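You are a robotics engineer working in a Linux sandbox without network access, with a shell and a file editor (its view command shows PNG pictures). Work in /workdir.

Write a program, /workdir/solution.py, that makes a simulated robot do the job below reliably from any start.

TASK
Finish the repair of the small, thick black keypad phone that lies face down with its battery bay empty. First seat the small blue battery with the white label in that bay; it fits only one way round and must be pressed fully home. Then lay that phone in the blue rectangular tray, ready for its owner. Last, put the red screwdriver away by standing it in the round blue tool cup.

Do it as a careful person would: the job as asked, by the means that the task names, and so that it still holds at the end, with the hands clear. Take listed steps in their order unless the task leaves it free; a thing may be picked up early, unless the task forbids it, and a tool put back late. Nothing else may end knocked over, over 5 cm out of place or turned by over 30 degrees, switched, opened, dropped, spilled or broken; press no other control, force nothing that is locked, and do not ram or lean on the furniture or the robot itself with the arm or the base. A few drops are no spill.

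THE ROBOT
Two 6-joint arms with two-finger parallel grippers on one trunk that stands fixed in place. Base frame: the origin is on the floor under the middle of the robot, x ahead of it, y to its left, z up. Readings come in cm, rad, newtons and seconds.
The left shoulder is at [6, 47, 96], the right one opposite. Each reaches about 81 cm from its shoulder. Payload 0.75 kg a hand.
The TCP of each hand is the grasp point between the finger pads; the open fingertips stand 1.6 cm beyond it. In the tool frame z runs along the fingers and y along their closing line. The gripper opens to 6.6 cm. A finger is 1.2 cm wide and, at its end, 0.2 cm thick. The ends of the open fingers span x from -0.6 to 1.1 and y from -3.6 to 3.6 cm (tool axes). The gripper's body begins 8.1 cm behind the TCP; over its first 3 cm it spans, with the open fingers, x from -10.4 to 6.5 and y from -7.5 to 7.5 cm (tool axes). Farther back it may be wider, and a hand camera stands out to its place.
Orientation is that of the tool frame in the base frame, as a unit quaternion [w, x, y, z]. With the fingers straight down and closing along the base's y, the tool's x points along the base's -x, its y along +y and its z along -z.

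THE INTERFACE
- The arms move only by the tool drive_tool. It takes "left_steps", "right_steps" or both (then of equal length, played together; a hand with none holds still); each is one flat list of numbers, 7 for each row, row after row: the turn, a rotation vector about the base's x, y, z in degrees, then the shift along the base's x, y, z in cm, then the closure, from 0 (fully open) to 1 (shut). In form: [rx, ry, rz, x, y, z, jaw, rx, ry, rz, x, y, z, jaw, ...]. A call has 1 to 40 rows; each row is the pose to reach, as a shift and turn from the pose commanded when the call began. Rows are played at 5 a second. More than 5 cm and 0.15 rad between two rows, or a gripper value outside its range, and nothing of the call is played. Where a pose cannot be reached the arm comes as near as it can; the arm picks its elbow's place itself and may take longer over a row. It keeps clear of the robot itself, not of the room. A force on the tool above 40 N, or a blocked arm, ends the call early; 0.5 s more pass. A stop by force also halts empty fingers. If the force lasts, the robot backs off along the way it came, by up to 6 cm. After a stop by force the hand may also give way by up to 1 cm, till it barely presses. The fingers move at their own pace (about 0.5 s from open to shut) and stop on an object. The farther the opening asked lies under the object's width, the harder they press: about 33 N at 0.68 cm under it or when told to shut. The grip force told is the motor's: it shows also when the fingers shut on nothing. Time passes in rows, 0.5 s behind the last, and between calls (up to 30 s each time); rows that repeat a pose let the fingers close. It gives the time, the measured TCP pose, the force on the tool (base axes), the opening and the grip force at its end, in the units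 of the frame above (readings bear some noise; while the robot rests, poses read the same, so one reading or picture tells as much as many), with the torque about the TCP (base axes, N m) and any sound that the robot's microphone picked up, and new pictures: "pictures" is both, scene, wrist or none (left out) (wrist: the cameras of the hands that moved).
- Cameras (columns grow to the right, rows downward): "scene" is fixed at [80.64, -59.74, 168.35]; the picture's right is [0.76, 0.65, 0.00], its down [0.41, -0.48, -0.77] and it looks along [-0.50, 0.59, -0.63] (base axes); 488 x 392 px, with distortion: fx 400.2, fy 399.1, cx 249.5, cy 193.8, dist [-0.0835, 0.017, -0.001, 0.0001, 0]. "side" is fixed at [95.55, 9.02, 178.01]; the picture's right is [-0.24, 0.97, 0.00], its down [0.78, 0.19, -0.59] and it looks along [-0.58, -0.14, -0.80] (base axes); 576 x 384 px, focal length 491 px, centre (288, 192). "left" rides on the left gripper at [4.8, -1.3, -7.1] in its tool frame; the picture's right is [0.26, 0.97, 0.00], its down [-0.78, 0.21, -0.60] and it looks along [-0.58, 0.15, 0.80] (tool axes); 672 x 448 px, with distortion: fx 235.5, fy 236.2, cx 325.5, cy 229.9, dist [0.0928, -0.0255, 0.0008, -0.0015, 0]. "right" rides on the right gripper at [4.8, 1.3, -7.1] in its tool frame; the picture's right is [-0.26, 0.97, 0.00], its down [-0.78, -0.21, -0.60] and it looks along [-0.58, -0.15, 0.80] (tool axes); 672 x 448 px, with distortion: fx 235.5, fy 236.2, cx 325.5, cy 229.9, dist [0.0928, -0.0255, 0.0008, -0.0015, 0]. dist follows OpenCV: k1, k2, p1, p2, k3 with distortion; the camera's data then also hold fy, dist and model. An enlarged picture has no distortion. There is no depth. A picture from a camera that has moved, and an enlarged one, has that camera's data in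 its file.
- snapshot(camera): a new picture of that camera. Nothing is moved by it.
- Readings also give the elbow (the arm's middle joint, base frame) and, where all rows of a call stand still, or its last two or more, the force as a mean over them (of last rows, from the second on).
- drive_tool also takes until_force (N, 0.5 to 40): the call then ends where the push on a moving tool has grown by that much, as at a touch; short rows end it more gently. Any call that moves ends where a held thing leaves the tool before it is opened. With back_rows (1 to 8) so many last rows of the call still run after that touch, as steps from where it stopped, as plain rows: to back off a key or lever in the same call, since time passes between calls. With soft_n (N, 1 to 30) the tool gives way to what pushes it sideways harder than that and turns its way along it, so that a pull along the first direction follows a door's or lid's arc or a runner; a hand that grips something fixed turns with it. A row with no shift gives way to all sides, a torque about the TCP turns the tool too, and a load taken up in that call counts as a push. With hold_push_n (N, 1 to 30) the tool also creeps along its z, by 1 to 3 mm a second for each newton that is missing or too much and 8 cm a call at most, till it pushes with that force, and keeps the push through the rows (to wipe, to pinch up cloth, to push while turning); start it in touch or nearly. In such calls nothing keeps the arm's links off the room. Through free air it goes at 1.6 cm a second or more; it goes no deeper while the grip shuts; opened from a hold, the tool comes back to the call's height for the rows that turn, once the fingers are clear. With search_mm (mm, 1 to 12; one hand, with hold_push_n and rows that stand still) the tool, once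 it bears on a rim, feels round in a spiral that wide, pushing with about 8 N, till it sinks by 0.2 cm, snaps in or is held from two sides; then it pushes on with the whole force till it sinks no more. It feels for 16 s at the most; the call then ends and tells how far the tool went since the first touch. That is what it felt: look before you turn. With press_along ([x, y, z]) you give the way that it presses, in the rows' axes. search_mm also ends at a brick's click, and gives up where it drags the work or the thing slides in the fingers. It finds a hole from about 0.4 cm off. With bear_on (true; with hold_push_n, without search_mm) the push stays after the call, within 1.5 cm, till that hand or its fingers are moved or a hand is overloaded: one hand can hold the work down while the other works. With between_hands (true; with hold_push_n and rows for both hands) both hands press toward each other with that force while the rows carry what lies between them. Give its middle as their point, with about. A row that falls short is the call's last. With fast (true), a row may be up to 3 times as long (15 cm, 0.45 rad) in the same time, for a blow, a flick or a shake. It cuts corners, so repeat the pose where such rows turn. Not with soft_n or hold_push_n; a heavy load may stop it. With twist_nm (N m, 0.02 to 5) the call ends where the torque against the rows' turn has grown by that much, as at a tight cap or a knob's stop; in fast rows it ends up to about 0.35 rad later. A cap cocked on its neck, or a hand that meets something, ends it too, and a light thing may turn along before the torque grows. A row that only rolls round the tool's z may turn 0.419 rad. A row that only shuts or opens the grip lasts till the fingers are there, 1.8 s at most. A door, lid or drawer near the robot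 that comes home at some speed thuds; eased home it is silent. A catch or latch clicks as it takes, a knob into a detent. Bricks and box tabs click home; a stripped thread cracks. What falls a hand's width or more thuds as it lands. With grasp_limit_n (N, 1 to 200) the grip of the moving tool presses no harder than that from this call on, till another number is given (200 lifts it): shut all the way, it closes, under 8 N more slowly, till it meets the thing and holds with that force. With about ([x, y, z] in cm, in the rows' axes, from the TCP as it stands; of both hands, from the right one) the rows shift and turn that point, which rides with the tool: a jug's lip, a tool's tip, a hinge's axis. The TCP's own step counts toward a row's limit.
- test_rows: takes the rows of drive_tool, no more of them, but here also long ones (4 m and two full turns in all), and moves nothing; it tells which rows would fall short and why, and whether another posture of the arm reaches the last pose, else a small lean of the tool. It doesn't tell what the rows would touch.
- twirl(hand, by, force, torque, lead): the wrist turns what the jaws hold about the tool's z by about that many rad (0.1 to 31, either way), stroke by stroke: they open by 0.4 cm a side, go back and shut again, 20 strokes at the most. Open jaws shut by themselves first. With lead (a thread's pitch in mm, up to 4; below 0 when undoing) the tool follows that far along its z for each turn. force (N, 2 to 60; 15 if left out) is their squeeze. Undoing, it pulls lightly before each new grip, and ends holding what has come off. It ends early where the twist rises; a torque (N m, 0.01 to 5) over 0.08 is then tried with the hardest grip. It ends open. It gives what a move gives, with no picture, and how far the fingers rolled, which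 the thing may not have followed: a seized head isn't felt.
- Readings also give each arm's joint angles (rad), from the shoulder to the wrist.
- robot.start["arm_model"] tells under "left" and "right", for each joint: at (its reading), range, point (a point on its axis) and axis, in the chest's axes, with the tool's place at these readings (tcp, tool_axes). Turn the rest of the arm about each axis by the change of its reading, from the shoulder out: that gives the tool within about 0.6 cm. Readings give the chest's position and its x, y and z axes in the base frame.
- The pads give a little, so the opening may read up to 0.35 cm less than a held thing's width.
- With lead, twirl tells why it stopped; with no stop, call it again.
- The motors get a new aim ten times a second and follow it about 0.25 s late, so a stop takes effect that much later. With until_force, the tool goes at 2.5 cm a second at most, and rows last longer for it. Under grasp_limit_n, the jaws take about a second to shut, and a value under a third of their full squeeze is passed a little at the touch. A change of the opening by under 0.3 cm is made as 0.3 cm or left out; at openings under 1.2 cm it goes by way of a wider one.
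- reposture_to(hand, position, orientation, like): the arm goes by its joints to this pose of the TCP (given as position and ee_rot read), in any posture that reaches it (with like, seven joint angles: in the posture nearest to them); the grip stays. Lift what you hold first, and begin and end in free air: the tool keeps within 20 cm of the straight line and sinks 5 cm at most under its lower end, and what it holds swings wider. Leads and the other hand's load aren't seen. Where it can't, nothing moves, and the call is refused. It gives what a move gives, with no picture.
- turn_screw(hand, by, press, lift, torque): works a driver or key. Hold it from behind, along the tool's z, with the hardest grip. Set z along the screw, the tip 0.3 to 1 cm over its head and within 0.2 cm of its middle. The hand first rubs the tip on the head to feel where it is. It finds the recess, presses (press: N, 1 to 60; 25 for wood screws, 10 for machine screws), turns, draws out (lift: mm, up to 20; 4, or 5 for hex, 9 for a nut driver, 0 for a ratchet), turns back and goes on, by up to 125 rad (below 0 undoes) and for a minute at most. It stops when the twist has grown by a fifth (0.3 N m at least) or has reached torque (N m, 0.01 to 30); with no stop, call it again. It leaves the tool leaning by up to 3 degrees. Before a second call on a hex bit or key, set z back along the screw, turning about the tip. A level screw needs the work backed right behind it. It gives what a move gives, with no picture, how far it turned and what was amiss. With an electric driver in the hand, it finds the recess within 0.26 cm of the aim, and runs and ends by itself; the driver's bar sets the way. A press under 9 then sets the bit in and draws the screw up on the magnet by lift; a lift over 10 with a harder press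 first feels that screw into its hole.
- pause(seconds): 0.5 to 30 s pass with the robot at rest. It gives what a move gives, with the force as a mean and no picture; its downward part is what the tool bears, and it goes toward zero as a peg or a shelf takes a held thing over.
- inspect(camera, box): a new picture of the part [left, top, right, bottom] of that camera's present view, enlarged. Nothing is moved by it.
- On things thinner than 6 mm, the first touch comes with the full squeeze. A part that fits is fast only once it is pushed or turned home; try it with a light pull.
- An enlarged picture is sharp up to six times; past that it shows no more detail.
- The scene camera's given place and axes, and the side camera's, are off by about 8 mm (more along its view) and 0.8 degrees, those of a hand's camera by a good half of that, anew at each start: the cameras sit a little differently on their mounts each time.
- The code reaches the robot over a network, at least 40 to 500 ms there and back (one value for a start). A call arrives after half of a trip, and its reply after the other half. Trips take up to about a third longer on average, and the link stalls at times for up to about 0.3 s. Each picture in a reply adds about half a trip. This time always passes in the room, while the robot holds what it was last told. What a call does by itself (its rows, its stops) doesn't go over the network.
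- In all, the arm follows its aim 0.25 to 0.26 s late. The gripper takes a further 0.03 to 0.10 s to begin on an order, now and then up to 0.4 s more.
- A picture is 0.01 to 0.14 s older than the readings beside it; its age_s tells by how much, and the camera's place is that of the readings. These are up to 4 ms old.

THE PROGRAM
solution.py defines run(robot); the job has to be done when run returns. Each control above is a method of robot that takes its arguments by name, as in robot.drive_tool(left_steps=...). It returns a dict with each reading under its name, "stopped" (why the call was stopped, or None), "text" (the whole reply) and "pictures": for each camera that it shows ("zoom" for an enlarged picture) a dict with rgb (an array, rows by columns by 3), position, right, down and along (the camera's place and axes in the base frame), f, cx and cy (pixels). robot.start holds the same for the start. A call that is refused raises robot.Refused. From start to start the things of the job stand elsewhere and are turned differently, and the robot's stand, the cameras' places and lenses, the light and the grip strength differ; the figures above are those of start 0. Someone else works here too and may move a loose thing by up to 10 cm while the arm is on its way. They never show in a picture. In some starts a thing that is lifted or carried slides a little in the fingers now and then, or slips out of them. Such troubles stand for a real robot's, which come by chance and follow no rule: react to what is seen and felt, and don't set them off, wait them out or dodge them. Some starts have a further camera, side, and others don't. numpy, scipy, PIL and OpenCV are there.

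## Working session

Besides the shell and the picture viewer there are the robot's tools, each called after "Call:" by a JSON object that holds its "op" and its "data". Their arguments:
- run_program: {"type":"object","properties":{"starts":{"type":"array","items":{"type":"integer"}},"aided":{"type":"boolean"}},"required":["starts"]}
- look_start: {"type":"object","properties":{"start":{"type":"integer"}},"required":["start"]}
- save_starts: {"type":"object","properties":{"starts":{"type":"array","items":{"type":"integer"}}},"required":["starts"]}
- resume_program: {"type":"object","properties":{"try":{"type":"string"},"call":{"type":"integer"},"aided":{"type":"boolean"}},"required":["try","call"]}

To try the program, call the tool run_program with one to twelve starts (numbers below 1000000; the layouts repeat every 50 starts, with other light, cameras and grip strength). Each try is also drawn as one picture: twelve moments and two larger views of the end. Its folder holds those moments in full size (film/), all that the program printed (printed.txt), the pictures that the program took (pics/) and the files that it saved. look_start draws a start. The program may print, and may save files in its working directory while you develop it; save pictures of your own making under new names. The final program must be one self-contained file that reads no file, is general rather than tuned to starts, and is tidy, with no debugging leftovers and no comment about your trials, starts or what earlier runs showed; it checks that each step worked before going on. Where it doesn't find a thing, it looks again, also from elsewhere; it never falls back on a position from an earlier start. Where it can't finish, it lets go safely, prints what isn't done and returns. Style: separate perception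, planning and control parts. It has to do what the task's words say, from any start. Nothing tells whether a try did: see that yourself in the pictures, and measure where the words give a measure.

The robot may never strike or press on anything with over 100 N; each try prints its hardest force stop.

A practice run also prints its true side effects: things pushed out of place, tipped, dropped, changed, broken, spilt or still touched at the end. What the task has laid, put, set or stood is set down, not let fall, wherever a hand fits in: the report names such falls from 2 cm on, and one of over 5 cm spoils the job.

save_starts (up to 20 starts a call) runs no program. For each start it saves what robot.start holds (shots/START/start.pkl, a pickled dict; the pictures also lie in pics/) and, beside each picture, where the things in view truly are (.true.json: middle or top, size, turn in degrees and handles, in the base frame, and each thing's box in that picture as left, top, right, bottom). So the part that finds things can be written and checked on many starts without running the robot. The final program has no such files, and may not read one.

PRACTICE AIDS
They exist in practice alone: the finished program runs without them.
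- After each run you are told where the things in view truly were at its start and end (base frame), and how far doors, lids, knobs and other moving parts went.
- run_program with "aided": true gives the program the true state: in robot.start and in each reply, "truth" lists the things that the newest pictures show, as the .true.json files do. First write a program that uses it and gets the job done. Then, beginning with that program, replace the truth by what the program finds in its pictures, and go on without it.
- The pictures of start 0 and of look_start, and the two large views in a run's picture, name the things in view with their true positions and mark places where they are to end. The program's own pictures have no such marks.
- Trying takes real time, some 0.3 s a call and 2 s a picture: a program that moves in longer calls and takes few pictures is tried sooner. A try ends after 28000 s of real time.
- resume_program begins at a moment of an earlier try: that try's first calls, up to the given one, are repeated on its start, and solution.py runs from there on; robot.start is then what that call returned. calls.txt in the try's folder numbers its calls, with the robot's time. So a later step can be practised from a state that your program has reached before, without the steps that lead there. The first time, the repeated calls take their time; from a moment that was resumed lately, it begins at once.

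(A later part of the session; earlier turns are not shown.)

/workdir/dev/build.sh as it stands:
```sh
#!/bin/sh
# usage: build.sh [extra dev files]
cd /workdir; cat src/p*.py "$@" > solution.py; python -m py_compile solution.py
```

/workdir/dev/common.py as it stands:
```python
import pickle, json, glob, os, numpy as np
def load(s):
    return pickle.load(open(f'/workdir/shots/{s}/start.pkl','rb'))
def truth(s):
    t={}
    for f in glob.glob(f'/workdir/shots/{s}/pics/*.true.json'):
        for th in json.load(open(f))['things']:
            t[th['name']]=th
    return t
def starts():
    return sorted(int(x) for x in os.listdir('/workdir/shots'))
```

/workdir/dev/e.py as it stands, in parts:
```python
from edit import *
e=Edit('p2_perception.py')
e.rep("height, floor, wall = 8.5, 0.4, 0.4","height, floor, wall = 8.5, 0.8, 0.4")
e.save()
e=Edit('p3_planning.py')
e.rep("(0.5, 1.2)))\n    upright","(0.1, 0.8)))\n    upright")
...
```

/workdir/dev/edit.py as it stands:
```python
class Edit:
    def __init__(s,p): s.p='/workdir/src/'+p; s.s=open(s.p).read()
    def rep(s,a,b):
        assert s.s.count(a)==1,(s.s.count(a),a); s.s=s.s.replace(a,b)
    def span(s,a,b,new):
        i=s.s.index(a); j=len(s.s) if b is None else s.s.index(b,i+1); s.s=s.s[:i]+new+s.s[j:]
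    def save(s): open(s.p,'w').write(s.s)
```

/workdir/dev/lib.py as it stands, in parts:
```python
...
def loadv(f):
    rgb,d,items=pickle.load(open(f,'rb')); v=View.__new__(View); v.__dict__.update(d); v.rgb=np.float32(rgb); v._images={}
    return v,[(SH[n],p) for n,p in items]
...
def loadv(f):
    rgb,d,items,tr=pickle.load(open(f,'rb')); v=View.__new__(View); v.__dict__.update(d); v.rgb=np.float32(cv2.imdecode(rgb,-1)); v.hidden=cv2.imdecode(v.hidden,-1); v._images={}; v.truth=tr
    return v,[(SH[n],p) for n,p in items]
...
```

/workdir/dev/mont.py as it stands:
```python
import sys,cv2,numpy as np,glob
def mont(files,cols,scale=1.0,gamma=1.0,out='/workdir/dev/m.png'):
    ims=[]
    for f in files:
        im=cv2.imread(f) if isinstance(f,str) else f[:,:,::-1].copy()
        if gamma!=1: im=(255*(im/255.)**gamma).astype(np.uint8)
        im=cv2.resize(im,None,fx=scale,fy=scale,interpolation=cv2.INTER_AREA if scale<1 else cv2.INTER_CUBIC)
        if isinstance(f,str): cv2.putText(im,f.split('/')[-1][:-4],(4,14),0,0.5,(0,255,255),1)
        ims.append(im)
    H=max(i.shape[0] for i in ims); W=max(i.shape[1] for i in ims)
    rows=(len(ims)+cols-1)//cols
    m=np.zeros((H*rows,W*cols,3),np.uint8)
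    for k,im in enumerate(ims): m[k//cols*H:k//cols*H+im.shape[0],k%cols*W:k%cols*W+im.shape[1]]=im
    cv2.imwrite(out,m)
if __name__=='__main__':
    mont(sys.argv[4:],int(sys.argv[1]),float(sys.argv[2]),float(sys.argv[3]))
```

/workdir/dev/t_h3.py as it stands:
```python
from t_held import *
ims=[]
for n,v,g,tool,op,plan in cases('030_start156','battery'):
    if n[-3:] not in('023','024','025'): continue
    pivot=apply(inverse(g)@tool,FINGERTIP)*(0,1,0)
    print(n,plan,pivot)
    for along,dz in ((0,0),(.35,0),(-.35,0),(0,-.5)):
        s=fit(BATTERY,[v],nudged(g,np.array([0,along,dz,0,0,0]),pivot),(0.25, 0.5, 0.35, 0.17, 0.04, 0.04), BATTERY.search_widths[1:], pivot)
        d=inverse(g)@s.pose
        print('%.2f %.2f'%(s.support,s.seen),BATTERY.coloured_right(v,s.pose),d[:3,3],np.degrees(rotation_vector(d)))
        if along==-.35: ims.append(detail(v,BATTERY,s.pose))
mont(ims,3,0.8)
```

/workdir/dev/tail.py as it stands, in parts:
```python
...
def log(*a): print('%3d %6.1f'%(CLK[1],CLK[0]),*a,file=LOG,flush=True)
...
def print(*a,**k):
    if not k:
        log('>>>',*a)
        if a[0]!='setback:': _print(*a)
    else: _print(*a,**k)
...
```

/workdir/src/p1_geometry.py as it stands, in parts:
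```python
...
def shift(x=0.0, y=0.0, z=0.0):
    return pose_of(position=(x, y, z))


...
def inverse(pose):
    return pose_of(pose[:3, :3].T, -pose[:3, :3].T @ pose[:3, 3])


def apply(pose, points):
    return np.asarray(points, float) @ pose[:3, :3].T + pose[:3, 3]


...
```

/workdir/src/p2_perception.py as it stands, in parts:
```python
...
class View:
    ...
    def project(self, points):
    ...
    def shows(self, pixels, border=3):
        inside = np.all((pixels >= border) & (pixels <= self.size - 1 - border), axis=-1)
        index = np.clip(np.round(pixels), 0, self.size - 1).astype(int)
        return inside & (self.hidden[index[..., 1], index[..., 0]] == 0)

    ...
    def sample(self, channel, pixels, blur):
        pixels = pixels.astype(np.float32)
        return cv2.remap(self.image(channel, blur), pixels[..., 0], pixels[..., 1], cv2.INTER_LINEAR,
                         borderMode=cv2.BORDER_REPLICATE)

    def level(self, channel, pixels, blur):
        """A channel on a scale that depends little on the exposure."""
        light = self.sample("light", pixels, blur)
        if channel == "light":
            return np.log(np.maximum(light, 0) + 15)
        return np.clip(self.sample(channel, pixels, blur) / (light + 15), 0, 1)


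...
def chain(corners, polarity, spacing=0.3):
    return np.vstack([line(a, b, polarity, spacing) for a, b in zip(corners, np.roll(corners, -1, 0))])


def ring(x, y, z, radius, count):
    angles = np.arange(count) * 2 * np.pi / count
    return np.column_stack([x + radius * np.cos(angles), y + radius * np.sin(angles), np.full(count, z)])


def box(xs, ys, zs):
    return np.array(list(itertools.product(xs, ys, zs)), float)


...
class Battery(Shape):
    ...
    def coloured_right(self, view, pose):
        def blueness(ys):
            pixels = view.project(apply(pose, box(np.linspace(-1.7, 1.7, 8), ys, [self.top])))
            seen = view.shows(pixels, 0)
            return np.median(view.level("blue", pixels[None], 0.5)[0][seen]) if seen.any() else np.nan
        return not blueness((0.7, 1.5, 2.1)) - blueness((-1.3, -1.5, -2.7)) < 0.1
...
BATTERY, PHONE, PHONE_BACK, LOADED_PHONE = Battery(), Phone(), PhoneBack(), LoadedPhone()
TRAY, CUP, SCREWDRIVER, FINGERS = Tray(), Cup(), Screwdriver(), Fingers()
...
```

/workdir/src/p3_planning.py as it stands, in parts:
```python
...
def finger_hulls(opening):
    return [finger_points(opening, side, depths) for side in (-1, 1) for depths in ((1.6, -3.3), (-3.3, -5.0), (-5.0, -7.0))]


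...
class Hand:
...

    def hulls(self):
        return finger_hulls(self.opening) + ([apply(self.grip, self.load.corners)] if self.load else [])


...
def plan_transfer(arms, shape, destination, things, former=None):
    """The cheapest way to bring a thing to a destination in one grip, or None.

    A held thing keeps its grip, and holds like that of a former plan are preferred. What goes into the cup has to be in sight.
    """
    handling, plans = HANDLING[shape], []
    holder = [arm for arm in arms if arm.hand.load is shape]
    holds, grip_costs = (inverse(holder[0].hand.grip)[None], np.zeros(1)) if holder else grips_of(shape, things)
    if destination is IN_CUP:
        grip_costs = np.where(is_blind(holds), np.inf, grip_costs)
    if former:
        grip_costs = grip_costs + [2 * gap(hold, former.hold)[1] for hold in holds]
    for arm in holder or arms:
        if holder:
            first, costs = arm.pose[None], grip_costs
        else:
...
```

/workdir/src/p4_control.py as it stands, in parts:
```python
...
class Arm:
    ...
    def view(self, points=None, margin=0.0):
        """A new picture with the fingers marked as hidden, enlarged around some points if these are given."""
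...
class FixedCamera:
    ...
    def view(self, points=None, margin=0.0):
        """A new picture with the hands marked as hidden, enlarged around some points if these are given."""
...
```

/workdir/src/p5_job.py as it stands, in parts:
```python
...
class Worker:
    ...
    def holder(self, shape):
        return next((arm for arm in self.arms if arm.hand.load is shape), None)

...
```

View /workdir/dev/m.png

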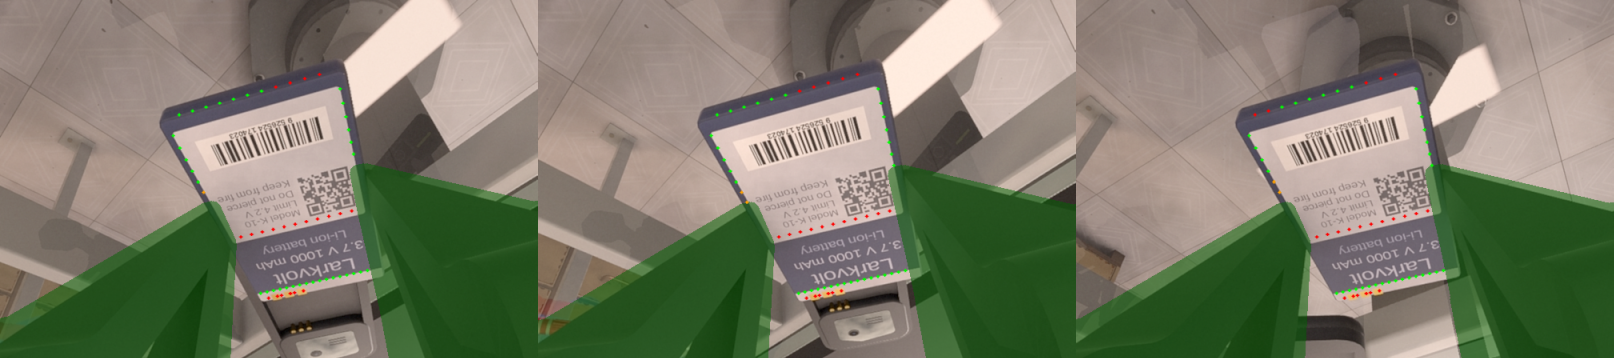

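```bash
cd /workdir/dev; cat > t_col.py <<'E'
from lib import *
from collections import defaultdict
R=defaultdict(list)
def vals(view,pose,pts,f):
    px=view.project(apply(pose,pts)); s=view.shows(px,0)
    return f(px[None])[0][s]
fs=[f for p in ('018','019','020','021','027','030') for f in sorted(glob.glob('/workdir/runs/%s_*/v*.pkl'%p)) if 'FAIL' not in f and 'red' not in f]
print(len(fs))
for f in fs:
    try: v,it=loadv(f)
    except Exception as e: continue
    sh,pose=it[0]; n=f[14:-4]
    if sh is BATTERY:
        def raw(px): return v.sample('blue',px,0.5)/(v.sample('light',px,0.5)+15)
        def lv(px): return v.level('blue',px,0.5)
        A,B=(box(np.linspace(-1.7,1.7,8),ys,[.5]) for ys in((0.7,1.5,2.1),(-1.3,-1.5,-2.7)))
        a,b=vals(v,pose,A,raw),vals(v,pose,B,raw)
        if len(a) and len(b):
            R['bat_old'].append((np.median(np.clip(a,0,1))-np.median(np.clip(b,0,1)),n)); R['bat_raw'].append((np.median(a)-np.median(b),n)); R['white'].append((np.median(b),n))
    elif sh is TRAY:
        l=vals(v,pose,chain(box((-4.5, 4.5), (-6.5, 6.5), [3.2])[[0, 1, 3, 2]], 0, 1.5)[:, :3],lambda px:v.level('blue',px,.5)); R['tray'].append((np.quantile(l,0.29),n))
    elif sh is CUP:
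        l=vals(v,pose,np.vstack([ring(0, 0, z, 2.6, 8) for z in (1, 4, 7.5)]),lambda px:v.level('blue',px,.5)); R['cup'].append((np.quantile(l,0.29),n))
    elif sh is SCREWDRIVER:
        if 'held' in n: continue
        l=vals(v,pose,box([0], (*np.arange(-6.2, -5.5, 0.15), -4, -3.5, -3, -2.5, *(sh.rings + 0.35)), [0]),lambda px:v.level('red',px,.5)); R['sd'].append((np.quantile(l,0.29),n))
    else:
        px=v.project(apply(pose, box((-1.2, 0.0, 1.2), (2.2, 3.2, 5.0), [sh.hump])))[None]
        R['phone(neg)'].append((-np.median(v.level("red", px, 0.5) + v.level("blue", px, 0.5)),n))
for k,L in R.items():
    L.sort(); x=np.array([a for a,_ in L]); print(k,len(x),np.quantile(x,[0,.01,.05,.25,.5,.95,1]))
    seen=set(); out=[]
    for a,n in L:
        r=n.split('/')[0]
        if r not in seen: seen.add(r); out.append('%.2f %s'%(a,n))
    print('    ',out[:6])
E
time python t_col.py
```

```text
4685
bat_old 868 [0.14 0.17 0.21 0.3  0.36 0.43 0.56]
     ['0.14 019_start32/v001_Batter', '0.15 018_start33/v027_Batter', '0.15 030_start156/v021_held', '0.16 018_start49/v022_held', '0.17 030_start158/v001_Batter', '0.17 020_start18/v028_held']
bat_raw 868 [0.2  0.23 0.27 0.34 0.38 0.43 0.56]
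     ['0.20 018_start33/v027_Batter', '0.21 027_start113/v023_held', '0.21 020_start38/v007_Batter', '0.21 030_start158/v001_Batter', '0.21 019_start32/v001_Batter', '0.22 018_start14/v021_held']
white 868 [-0.19 -0.18 -0.09 -0.04  0.    0.08  0.13]
     ['-0.19 030_start156/v016_Batter', '-0.13 027_start109/v001_Batter', '-0.13 027_start198/v018_held', '-0.13 018_start49/v022_held', '-0.12 018_start31/v001_Batter', '-0.12 018_start22/v027_held']
phone(neg) 1519 [-0.33 -0.12 -0.09 -0.04 -0.    0.    0.  ]
     ['-0.33 019_start18/v082_PhoneB', '-0.16 020_start37/v002_Phone', '-0.13 027_start113/v046_Loaded', '-0.13 019_start30/v008_Phone', '-0.12 030_start152/v047_Loaded', '-0.12 027_start126/v019_Phone']
tray 682 [0.54 0.64 0.79 1.   1.   1.   1.  ]
     ['0.54 018_start40/v016_Tray', '0.60 018_start47/v050_Tray', '0.64 027_start150/v034_Tray', '0.64 027_start104/v046_Tray', '0.64 027_start198/v008_Tray', '0.65 019_start30/v010_Tray']
cup 814 [0.36 0.39 0.45 0.54 0.6  0.7  0.82]
     ['0.36 027_start104/v058_Cup', '0.36 018_start40/v051_Cup', '0.38 018_start31/v055_Cup', '0.38 021_start131/v065_Cup', '0.41 018_start49/v070_Cup', '0.43 027_start109/v048_Cup']
sd 418 [0.24 0.31 0.48 1.   1.   1.   1.  ]
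     ['0.24 027_start101/v145_Screwd', '0.29 018_start9/v005_Screwd', '0.30 019_start20/v059_Screwd', '0.31 021_start102/v007_Screwd', '0.36 020_start46/v005_Screwd', '0.43 018_start33/v098_Screwd']
real	0m39.506s
user	0m35.353s
sys	0m2.223s
```

```bash
cd /workdir/dev; python - <<'E'
from edit import Edit
e=Edit('p2_perception.py')
e.rep('''    def level(self, channel, pixels, blur):
        """A channel on a scale that depends little on the exposure."""
        light = self.sample("light", pixels, blur)
        if channel == "light":
            return np.log(np.maximum(light, 0) + 15)
        return np.clip(self.sample(channel, pixels, blur) / (light + 15), 0, 1)
''','''    def tint(self, channel, pixels, blur):
        """A colour channel against the brightness. A colour cast adds about the same to it everywhere."""
        return self.sample(channel, pixels, blur) / (self.sample("light", pixels, blur) + 15)

    def level(self, channel, pixels, blur):
        """A channel on a scale that depends little on the exposure."""
        if channel == "light":
            return np.log(np.maximum(self.sample("light", pixels, blur), 0) + 15)
        return np.clip(self.tint(channel, pixels, blur), 0, 1)
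''')
e.rep('''np.median(view.level("blue", pixels[None], 0.5)[0][seen])''','''np.median(view.tint("blue", pixels[None], 0.5)[0][seen])''')
e.save()
E
python t_h3.py | head -3; grep -n -E "PLAN|>>>|detour|GRIP|travel" ../runs/030_start157/log.txt | sed -n 1,90p | cut -c1-190; python - <<'E'
import pickle
s=pickle.load(open('/workdir/shots/0/start.pkl','rb'))
print(s['arm_model']['left']['range'])
E
```

```text
030_start156/v023  battery right cost 0.2 y 0.0 tilt 12 roll 0 cam -1 goal tilt 12 [-0.    0.24 -0.  ]
0.89 0.82 True [-0.16 -0.09  0.01] [-0.21  0.01  0.07]
0.89 0.82 True [-0.16 -0.09  0.01] [-0.2   0.01  0.08]
1:  1    7.6   travel left [ 25.   40.9 113. ] err [0.02 0.12 0.17] 0.8 q [-0.29 -0.29  1.6  -0.01  1.85 -0.3 ]
4:  3   16.1   travel right [ 25.   -40.88 113.  ] err [ 0.12 -0.21  0.21] 0.8 q [ 0.29 -0.29  1.6   0.01  1.84  0.29]
12: 10   16.1 PLAN battery right cost 0.4 y 0.0 tilt 0 roll 0 cam -1 goal tilt 0
14: 12   27.8   travel right [ 44.17 -18.1   95.1 ] err [-0.21 -0.05 -0.2 ] 0.4 q [0.65 0.64 1.12 0.   1.38 0.65]
22: 19   27.8 PLAN battery right cost 0.4 y 0.0 tilt 0 roll 0 cam -1 goal tilt 0
24: 21   32.1   travel right [ 44.31 -18.33  92.6 ] err [ 0.1  -0.14  0.22] 0.1 q [0.63 0.67 1.14 0.03 1.34 0.6 ]
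35: 28   39.1   GRIP 3.78
39: 31   47.5   travel right [30.95 -1.62 94.76] err [ 0.12 -0.02  0.18] 1.5 q [1.06 0.8  0.84 0.01 1.5  1.63]
42: 32   47.5 PLAN battery right cost 0.1 y -0.1 tilt 0 roll 0 cam -1 goal tilt 0
45: 34   49.8   travel right [35.97 -5.1  94.03] err [-0.05 -0.06 -0.18] 0.4 q [0.93 0.8  0.89 0.04 1.47 1.5 ]
67: 51   67.9   travel right [35.95 -6.54 95.07] err [0.12 0.   0.09] 0.3 q [0.92 0.75 0.93 0.04 1.47 1.48]
82: 61   82.7   travel right [35.97 -6.51 95.07] err [ 0.03 -0.   -0.03] 0.1 q [0.92 0.76 0.92 0.04 1.49 1.48]
89: 63   82.7 PLAN phone with its battery left cost 4.0 y -0.2 tilt -24 roll 0 cam +1 goal tilt 24
90: 64   91.2   travel right [ 25.   -40.88 113.  ] err [0.57 0.27 0.71] 2.2 q [ 0.27 -0.23  1.54  0.05  1.9   0.27]
92: 67  103.4   travel left [35.83 -6.38 96.13] err [-0.03  0.28  0.23] 0.7 q [-1.13  0.9   0.68  0.23  1.22  2.56]
99: 73  103.4 PLAN phone with its battery left cost 3.7 y -0.2 tilt -24 roll 0 cam +1 goal tilt 24
101: 75  107.6   travel left [36.36 -5.33 93.63] err [-0.05  0.16 -0.28] 0.5 q [-1.1   0.91  0.76  0.18  1.15  2.57]
121: 91  127.0   GRIP 5.12
124: 93  128.8 >>> setback: no grip brings the phone with its battery there
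126: 95  132.9   travel left [36.84 -4.59 94.36] err [ 0.12  0.06 -0.18] 0.2 q [-1.09  0.9   0.76  0.19  1.17  2.53]
135:101  141.3 PLAN phone with its battery left cost 3.7 y -0.2 tilt -24 roll 0 cam +1 goal tilt 24
137:103  143.7   travel left [36.71 -4.82 96.13] err [ 0.13  0.01 -0.03] 0.2 q [-1.09  0.9   0.68  0.19  1.24  2.53]
145:110  143.7 PLAN phone with its battery left cost 3.7 y -0.2 tilt -24 roll 0 cam +1 goal tilt 24
147:112  147.8   travel left [36.66 -4.86 93.63] err [-0.15 -0.03  0.2 ] 0.1 q [-1.1   0.9   0.76  0.2   1.17  2.51]
164:125  163.2   GRIP 5.12
167:127  165.0 PLAN phone with its battery left cost 7.5 y -0.2 tilt -24 roll -0 cam +1 goal tilt 24
169:129  175.4   travel left [32.48 16.33 96.76] err [ 0.08 -0.04  0.5 ] 0.4 q [-0.93  0.2   1.72  0.19  0.9   2.56]
173:131  175.4 >>> setback: no grip brings the phone with its battery there
174:132  180.6   travel left [26.85  5.42 94.4 ] err [-0.05  0.03  0.02] 0.2 q [-1.19  0.42  1.53  0.26  0.9   2.33]
182:138  195.2   travel left [ 25.   40.9 113. ] err [ 0.36 -0.42  0.8 ] 2.7 q [-0.32 -0.21  1.53 -0.    1.93 -0.33]
186:141  195.2 PLAN phone with its battery left cost 1.9 y -0.2 tilt 0 roll 0 cam -1 goal tilt 0
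188:143  205.4   travel left [27.51  2.99 96.22] err [-0.07  0.21 -0.05] 0.4 q [-1.1   0.71  0.98 -0.04  1.5  -0.54]
197:151  205.4 PLAN phone with its battery left cost 2.0 y -0.2 tilt 0 roll 0 cam -1 goal tilt 0
199:153  210.5   travel left [27.79  4.3  93.72] err [ 0.08  0.01 -0.29] 0.2 q [-1.08  0.68  1.1  -0.04  1.39 -0.51]
210:160  217.4   GRIP 5.12
213:162  219.2 PLAN phone with its battery left cost 1.9 y -0.2 tilt -0 roll -0 cam -1 goal tilt 0
215:163  224.4   travel left [31.86  0.68 98.17] err [ 0.09 -0.08  0.34] 0.6 q [-1.04  0.89  0.57 -0.05  1.7  -0.61]
219:165  224.4 PLAN phone with its battery left cost 1.8 y -0.2 tilt 0 roll -0 cam -1 goal tilt 0
221:167  234.4   travel left [29.65 18.35 96.4 ] err [-0.11  0.07  0.27] 0.5 q [-0.86  0.32  1.56 -0.04  1.33 -0.4 ]
235:177  251.0   travel left [28.47 16.34 97.56] err [ 0.1  -0.14  0.03] 0.3 q [-0.91  0.31  1.51 -0.05  1.34 -0.46]
241:179  251.0 PLAN screwdriver left cost 3.0 y -4.4 tilt -30 roll 0 cam +1 goal tilt 52
243:181  260.4   travel left [44.05 14.58 95.5 ] err [-0.2   0.1   0.05] 2.2 q [-0.57  0.5   1.4  -0.44  0.95 -2.22]
251:188  260.4 PLAN screwdriver left cost 2.6 y -4.4 tilt -30 roll 0 cam +1 goal tilt 52
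253:190  265.0   travel left [44.46 12.94 93.  ] err [-0.13  0.2  -0.26] 0.7 q [-0.59  0.57  1.38 -0.46  0.9  -2.21]
260:195  270.8   GRIP 0.7
263:197  272.6 PLAN screwdriver left cost 1.1 y -4.2 tilt -30 roll -0 cam +1 goal tilt 52
265:199  283.9   travel left [ 45.62   2.38 103.5 ] err [ 0.1  -0.14 -0.1 ] 3.2 q [-1.03  0.71  0.92  0.68  1.06 -1.06]
269:201  283.9 PLAN screwdriver left cost 1.0 y -4.3 tilt -29 roll -0 cam +1 goal tilt 53
271:202  288.3   travel left [ 46.87   4.63 103.54] err [ 0.1   0.   -0.19] 0.4 q [-1.    0.64  1.09  0.8   0.93 -1.19]
275:204  288.3 PLAN screwdriver left cost 1.0 y -4.3 tilt -30 roll -0 cam +1 goal tilt 52
276:205  295.4   travel left [ 55.83  13.99 110.7 ] err [-0.   -0.11  0.42] 0.4 q [-0.78  0.66  0.81  0.69  1.12 -0.97]
286:213  317.0   travel left [ 25.   40.9 113. ] err [0.33 0.2  1.23] 1.1 q [-0.28 -0.26  1.56 -0.02  1.88 -0.3 ]
289:216  317.0 >>> Done: the battery is home, the phone lies in the tray and the screwdriver stands in the cup.
[[-3.05433, 3.05433], [-1.81514, 1.22173], [0.0, 0.0], [0.03491, 3.10669], [-3.05433, 3.05433], [-1.8326, 2.19911], [-3.05433, 3.05433]]
```

```bash
cd /workdir/dev; cat t_plan.py; sed -n 119,126p ../runs/030_start157/log.txt | cut -c1-200;  sed -n 162,174p ../runs/030_start157/log.txt | cut -c1-200
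```

```text
from lib import *
from common import *
class A:
    def __init__(s,start,side): s.side=side; s.kinematics=Kinematics(start,side); s.hand=Hand()
    def strain(s,p,slack=1.0): return s.kinematics.strain(p,slack)
def desc(p):
    if p is None: return 'none'
    h=p.hold; tip=apply(h,FINGERTIP); tilt=-np.degrees(np.arcsin(h[2,0]))
    return '%s %.1f y%.1f t%.0f'%(p.arm.side[0],p.cost,tip[1],tilt)
def layout(s):
    t=truth(s); T={sh:true_pose(t,sh) for sh in (BATTERY,PHONE,TRAY,CUP,SCREWDRIVER)}
    if T[BATTERY] is None: T[BATTERY]=flat_pose(49,-13,-np.pi/2)
    return T
if __name__=='__main__':
  d=load(0); arms=[A(d,x) for x in ('left','right')]
  for s in range(int(sys.argv[1]),int(sys.argv[2])):
    T=layout(s); t0=time.time()
    ground=Ground(T)
    out='%d: '%s
    direct=onward_cost(arms,PHONE,T); spot,c=plan_detour(arms,PHONE,T,ground)
    out+='direct %.1f detour %.1f '%(direct,c)
    if c+1<direct:
        out+='[%s to (%.0f,%.0f,%.0f)] '%(desc(plan_transfer(arms,PHONE,on_counter(spot),T)),*spot[:2,3],np.degrees(yaw_of(spot))); T[PHONE]=spot
    out+='bat[%s] pho[%s] '%(desc(plan_transfer(arms,BATTERY,IN_BAY,T)),desc(plan_transfer(arms,PHONE,IN_TRAY,T)))
    T=without(T,PHONE,BATTERY)
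    direct=onward_cost(arms,SCREWDRIVER,T); spot,c=plan_detour(arms,SCREWDRIVER,T,ground)
    out+='| direct %.1f detour %.1f '%(direct,c)
    if c+1.5<direct:
        out+='[%s to (%.0f,%.0f,%.0f)] '%(desc(plan_transfer(arms,SCREWDRIVER,on_counter(spot),T)),*spot[:2,3],np.degrees(yaw_of(spot))); T[SCREWDRIVER]=spot
    p=plan_transfer(arms,SCREWDRIVER,IN_CUP,T)
    out+='scr[%s]'%desc(p)
    if p: out+=' tool %.0f'%np.degrees(np.arccos(-(p.goal@p.hold)[2,2]))
    print(out,'%.0fs'%(time.time()-t0),flush=True)
 90  125.8     slide [-0.08 -0.04  0.03] 0.2
 90  125.8   settle [-0.08 -0.04  0.03] 0.2 h 0.30
 91  127.0   GRIP 5.12
 92  128.8     slide [ 0.06 -0.09 -0.41] 0.4
 93  128.8 v029_held sup 0.97 seen 0.90 delta [ 0.25  0.05 -0.01  0.05 -0.01  0.21]
 93  128.8 >>> setback: no grip brings the phone with its battery there
 94  130.9     slide [-0.07 -0.01 -0.25] 0.5
 95  132.9   travel left [36.84 -4.59 94.36] err [ 0.12  0.06 -0.18] 0.2 q [-1.09  0.9   0.76  0.19  1.17  2.53]
124  162.0     slide [0.01 0.01 0.11] 0.2
124  162.0   settle [0.01 0.01 0.11] 0.2 h 0.40
125  163.2   GRIP 5.12
126  165.0     slide [ 0.01 -0.06 -0.44] 0.4
127  165.0 v037_held sup 0.96 seen 0.91 delta [ 0.24  0.04  0.02 -0.13 -0.35  0.31]
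127  165.0 PLAN phone with its battery left cost 7.5 y -0.2 tilt -24 roll -0 cam +1 goal tilt 24
127  165.0   viewpoint ['tray'] [1.84 0.   4.6 ]
129  175.4   travel left [32.48 16.33 96.76] err [ 0.08 -0.04  0.5 ] 0.4 q [-0.93  0.2   1.72  0.19  0.9   2.56]
130  175.4 v038_Tray doubt 1.9803795028157656 sup 1.00 seen 0.28 delta [ 1.13  0.06 -0.11 -0.48 -0.08  0.89] TRUE err (0.2 0.6 1.3) foot 90.0
130  175.4   lean left [-0.66 -2.92 -0.89] dz 0.40
131  175.4 v039_held sup 0.90 seen 0.91 delta [-0.    0.01  0.01 -0.19  0.64  0.13]
131  175.4 >>> setback: no grip brings the phone with its battery there
132  180.6   travel left [26.85  5.42 94.4 ] err [-0.05  0.03  0.02] 0.2 q [-1.19  0.42  1.53  0.26  0.9   2.33]
```

```bash
cd /workdir/dev; python - <<'E'
from edit import Edit
e=Edit('p3_planning.py')
e.rep('''    def hulls(self):
        return finger_hulls(self.opening) +''','''    def hold(self):
        """The tool's pose in the frame of the load, which parallel fingers bring to their middle."""
        hold = inverse(self.grip)
        return shift(x=-hold[0, 3]) @ hold

    def hulls(self):
        return finger_hulls(self.opening) +''')
e.rep('''(inverse(holder[0].hand.grip)[None], np.zeros(1)) if holder''','''(holder[0].hand.hold()[None], np.zeros(1)) if holder''')
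e.save()
E
cd /workdir; dev/build.sh dev/tail.py
```

```text
(no output)
```

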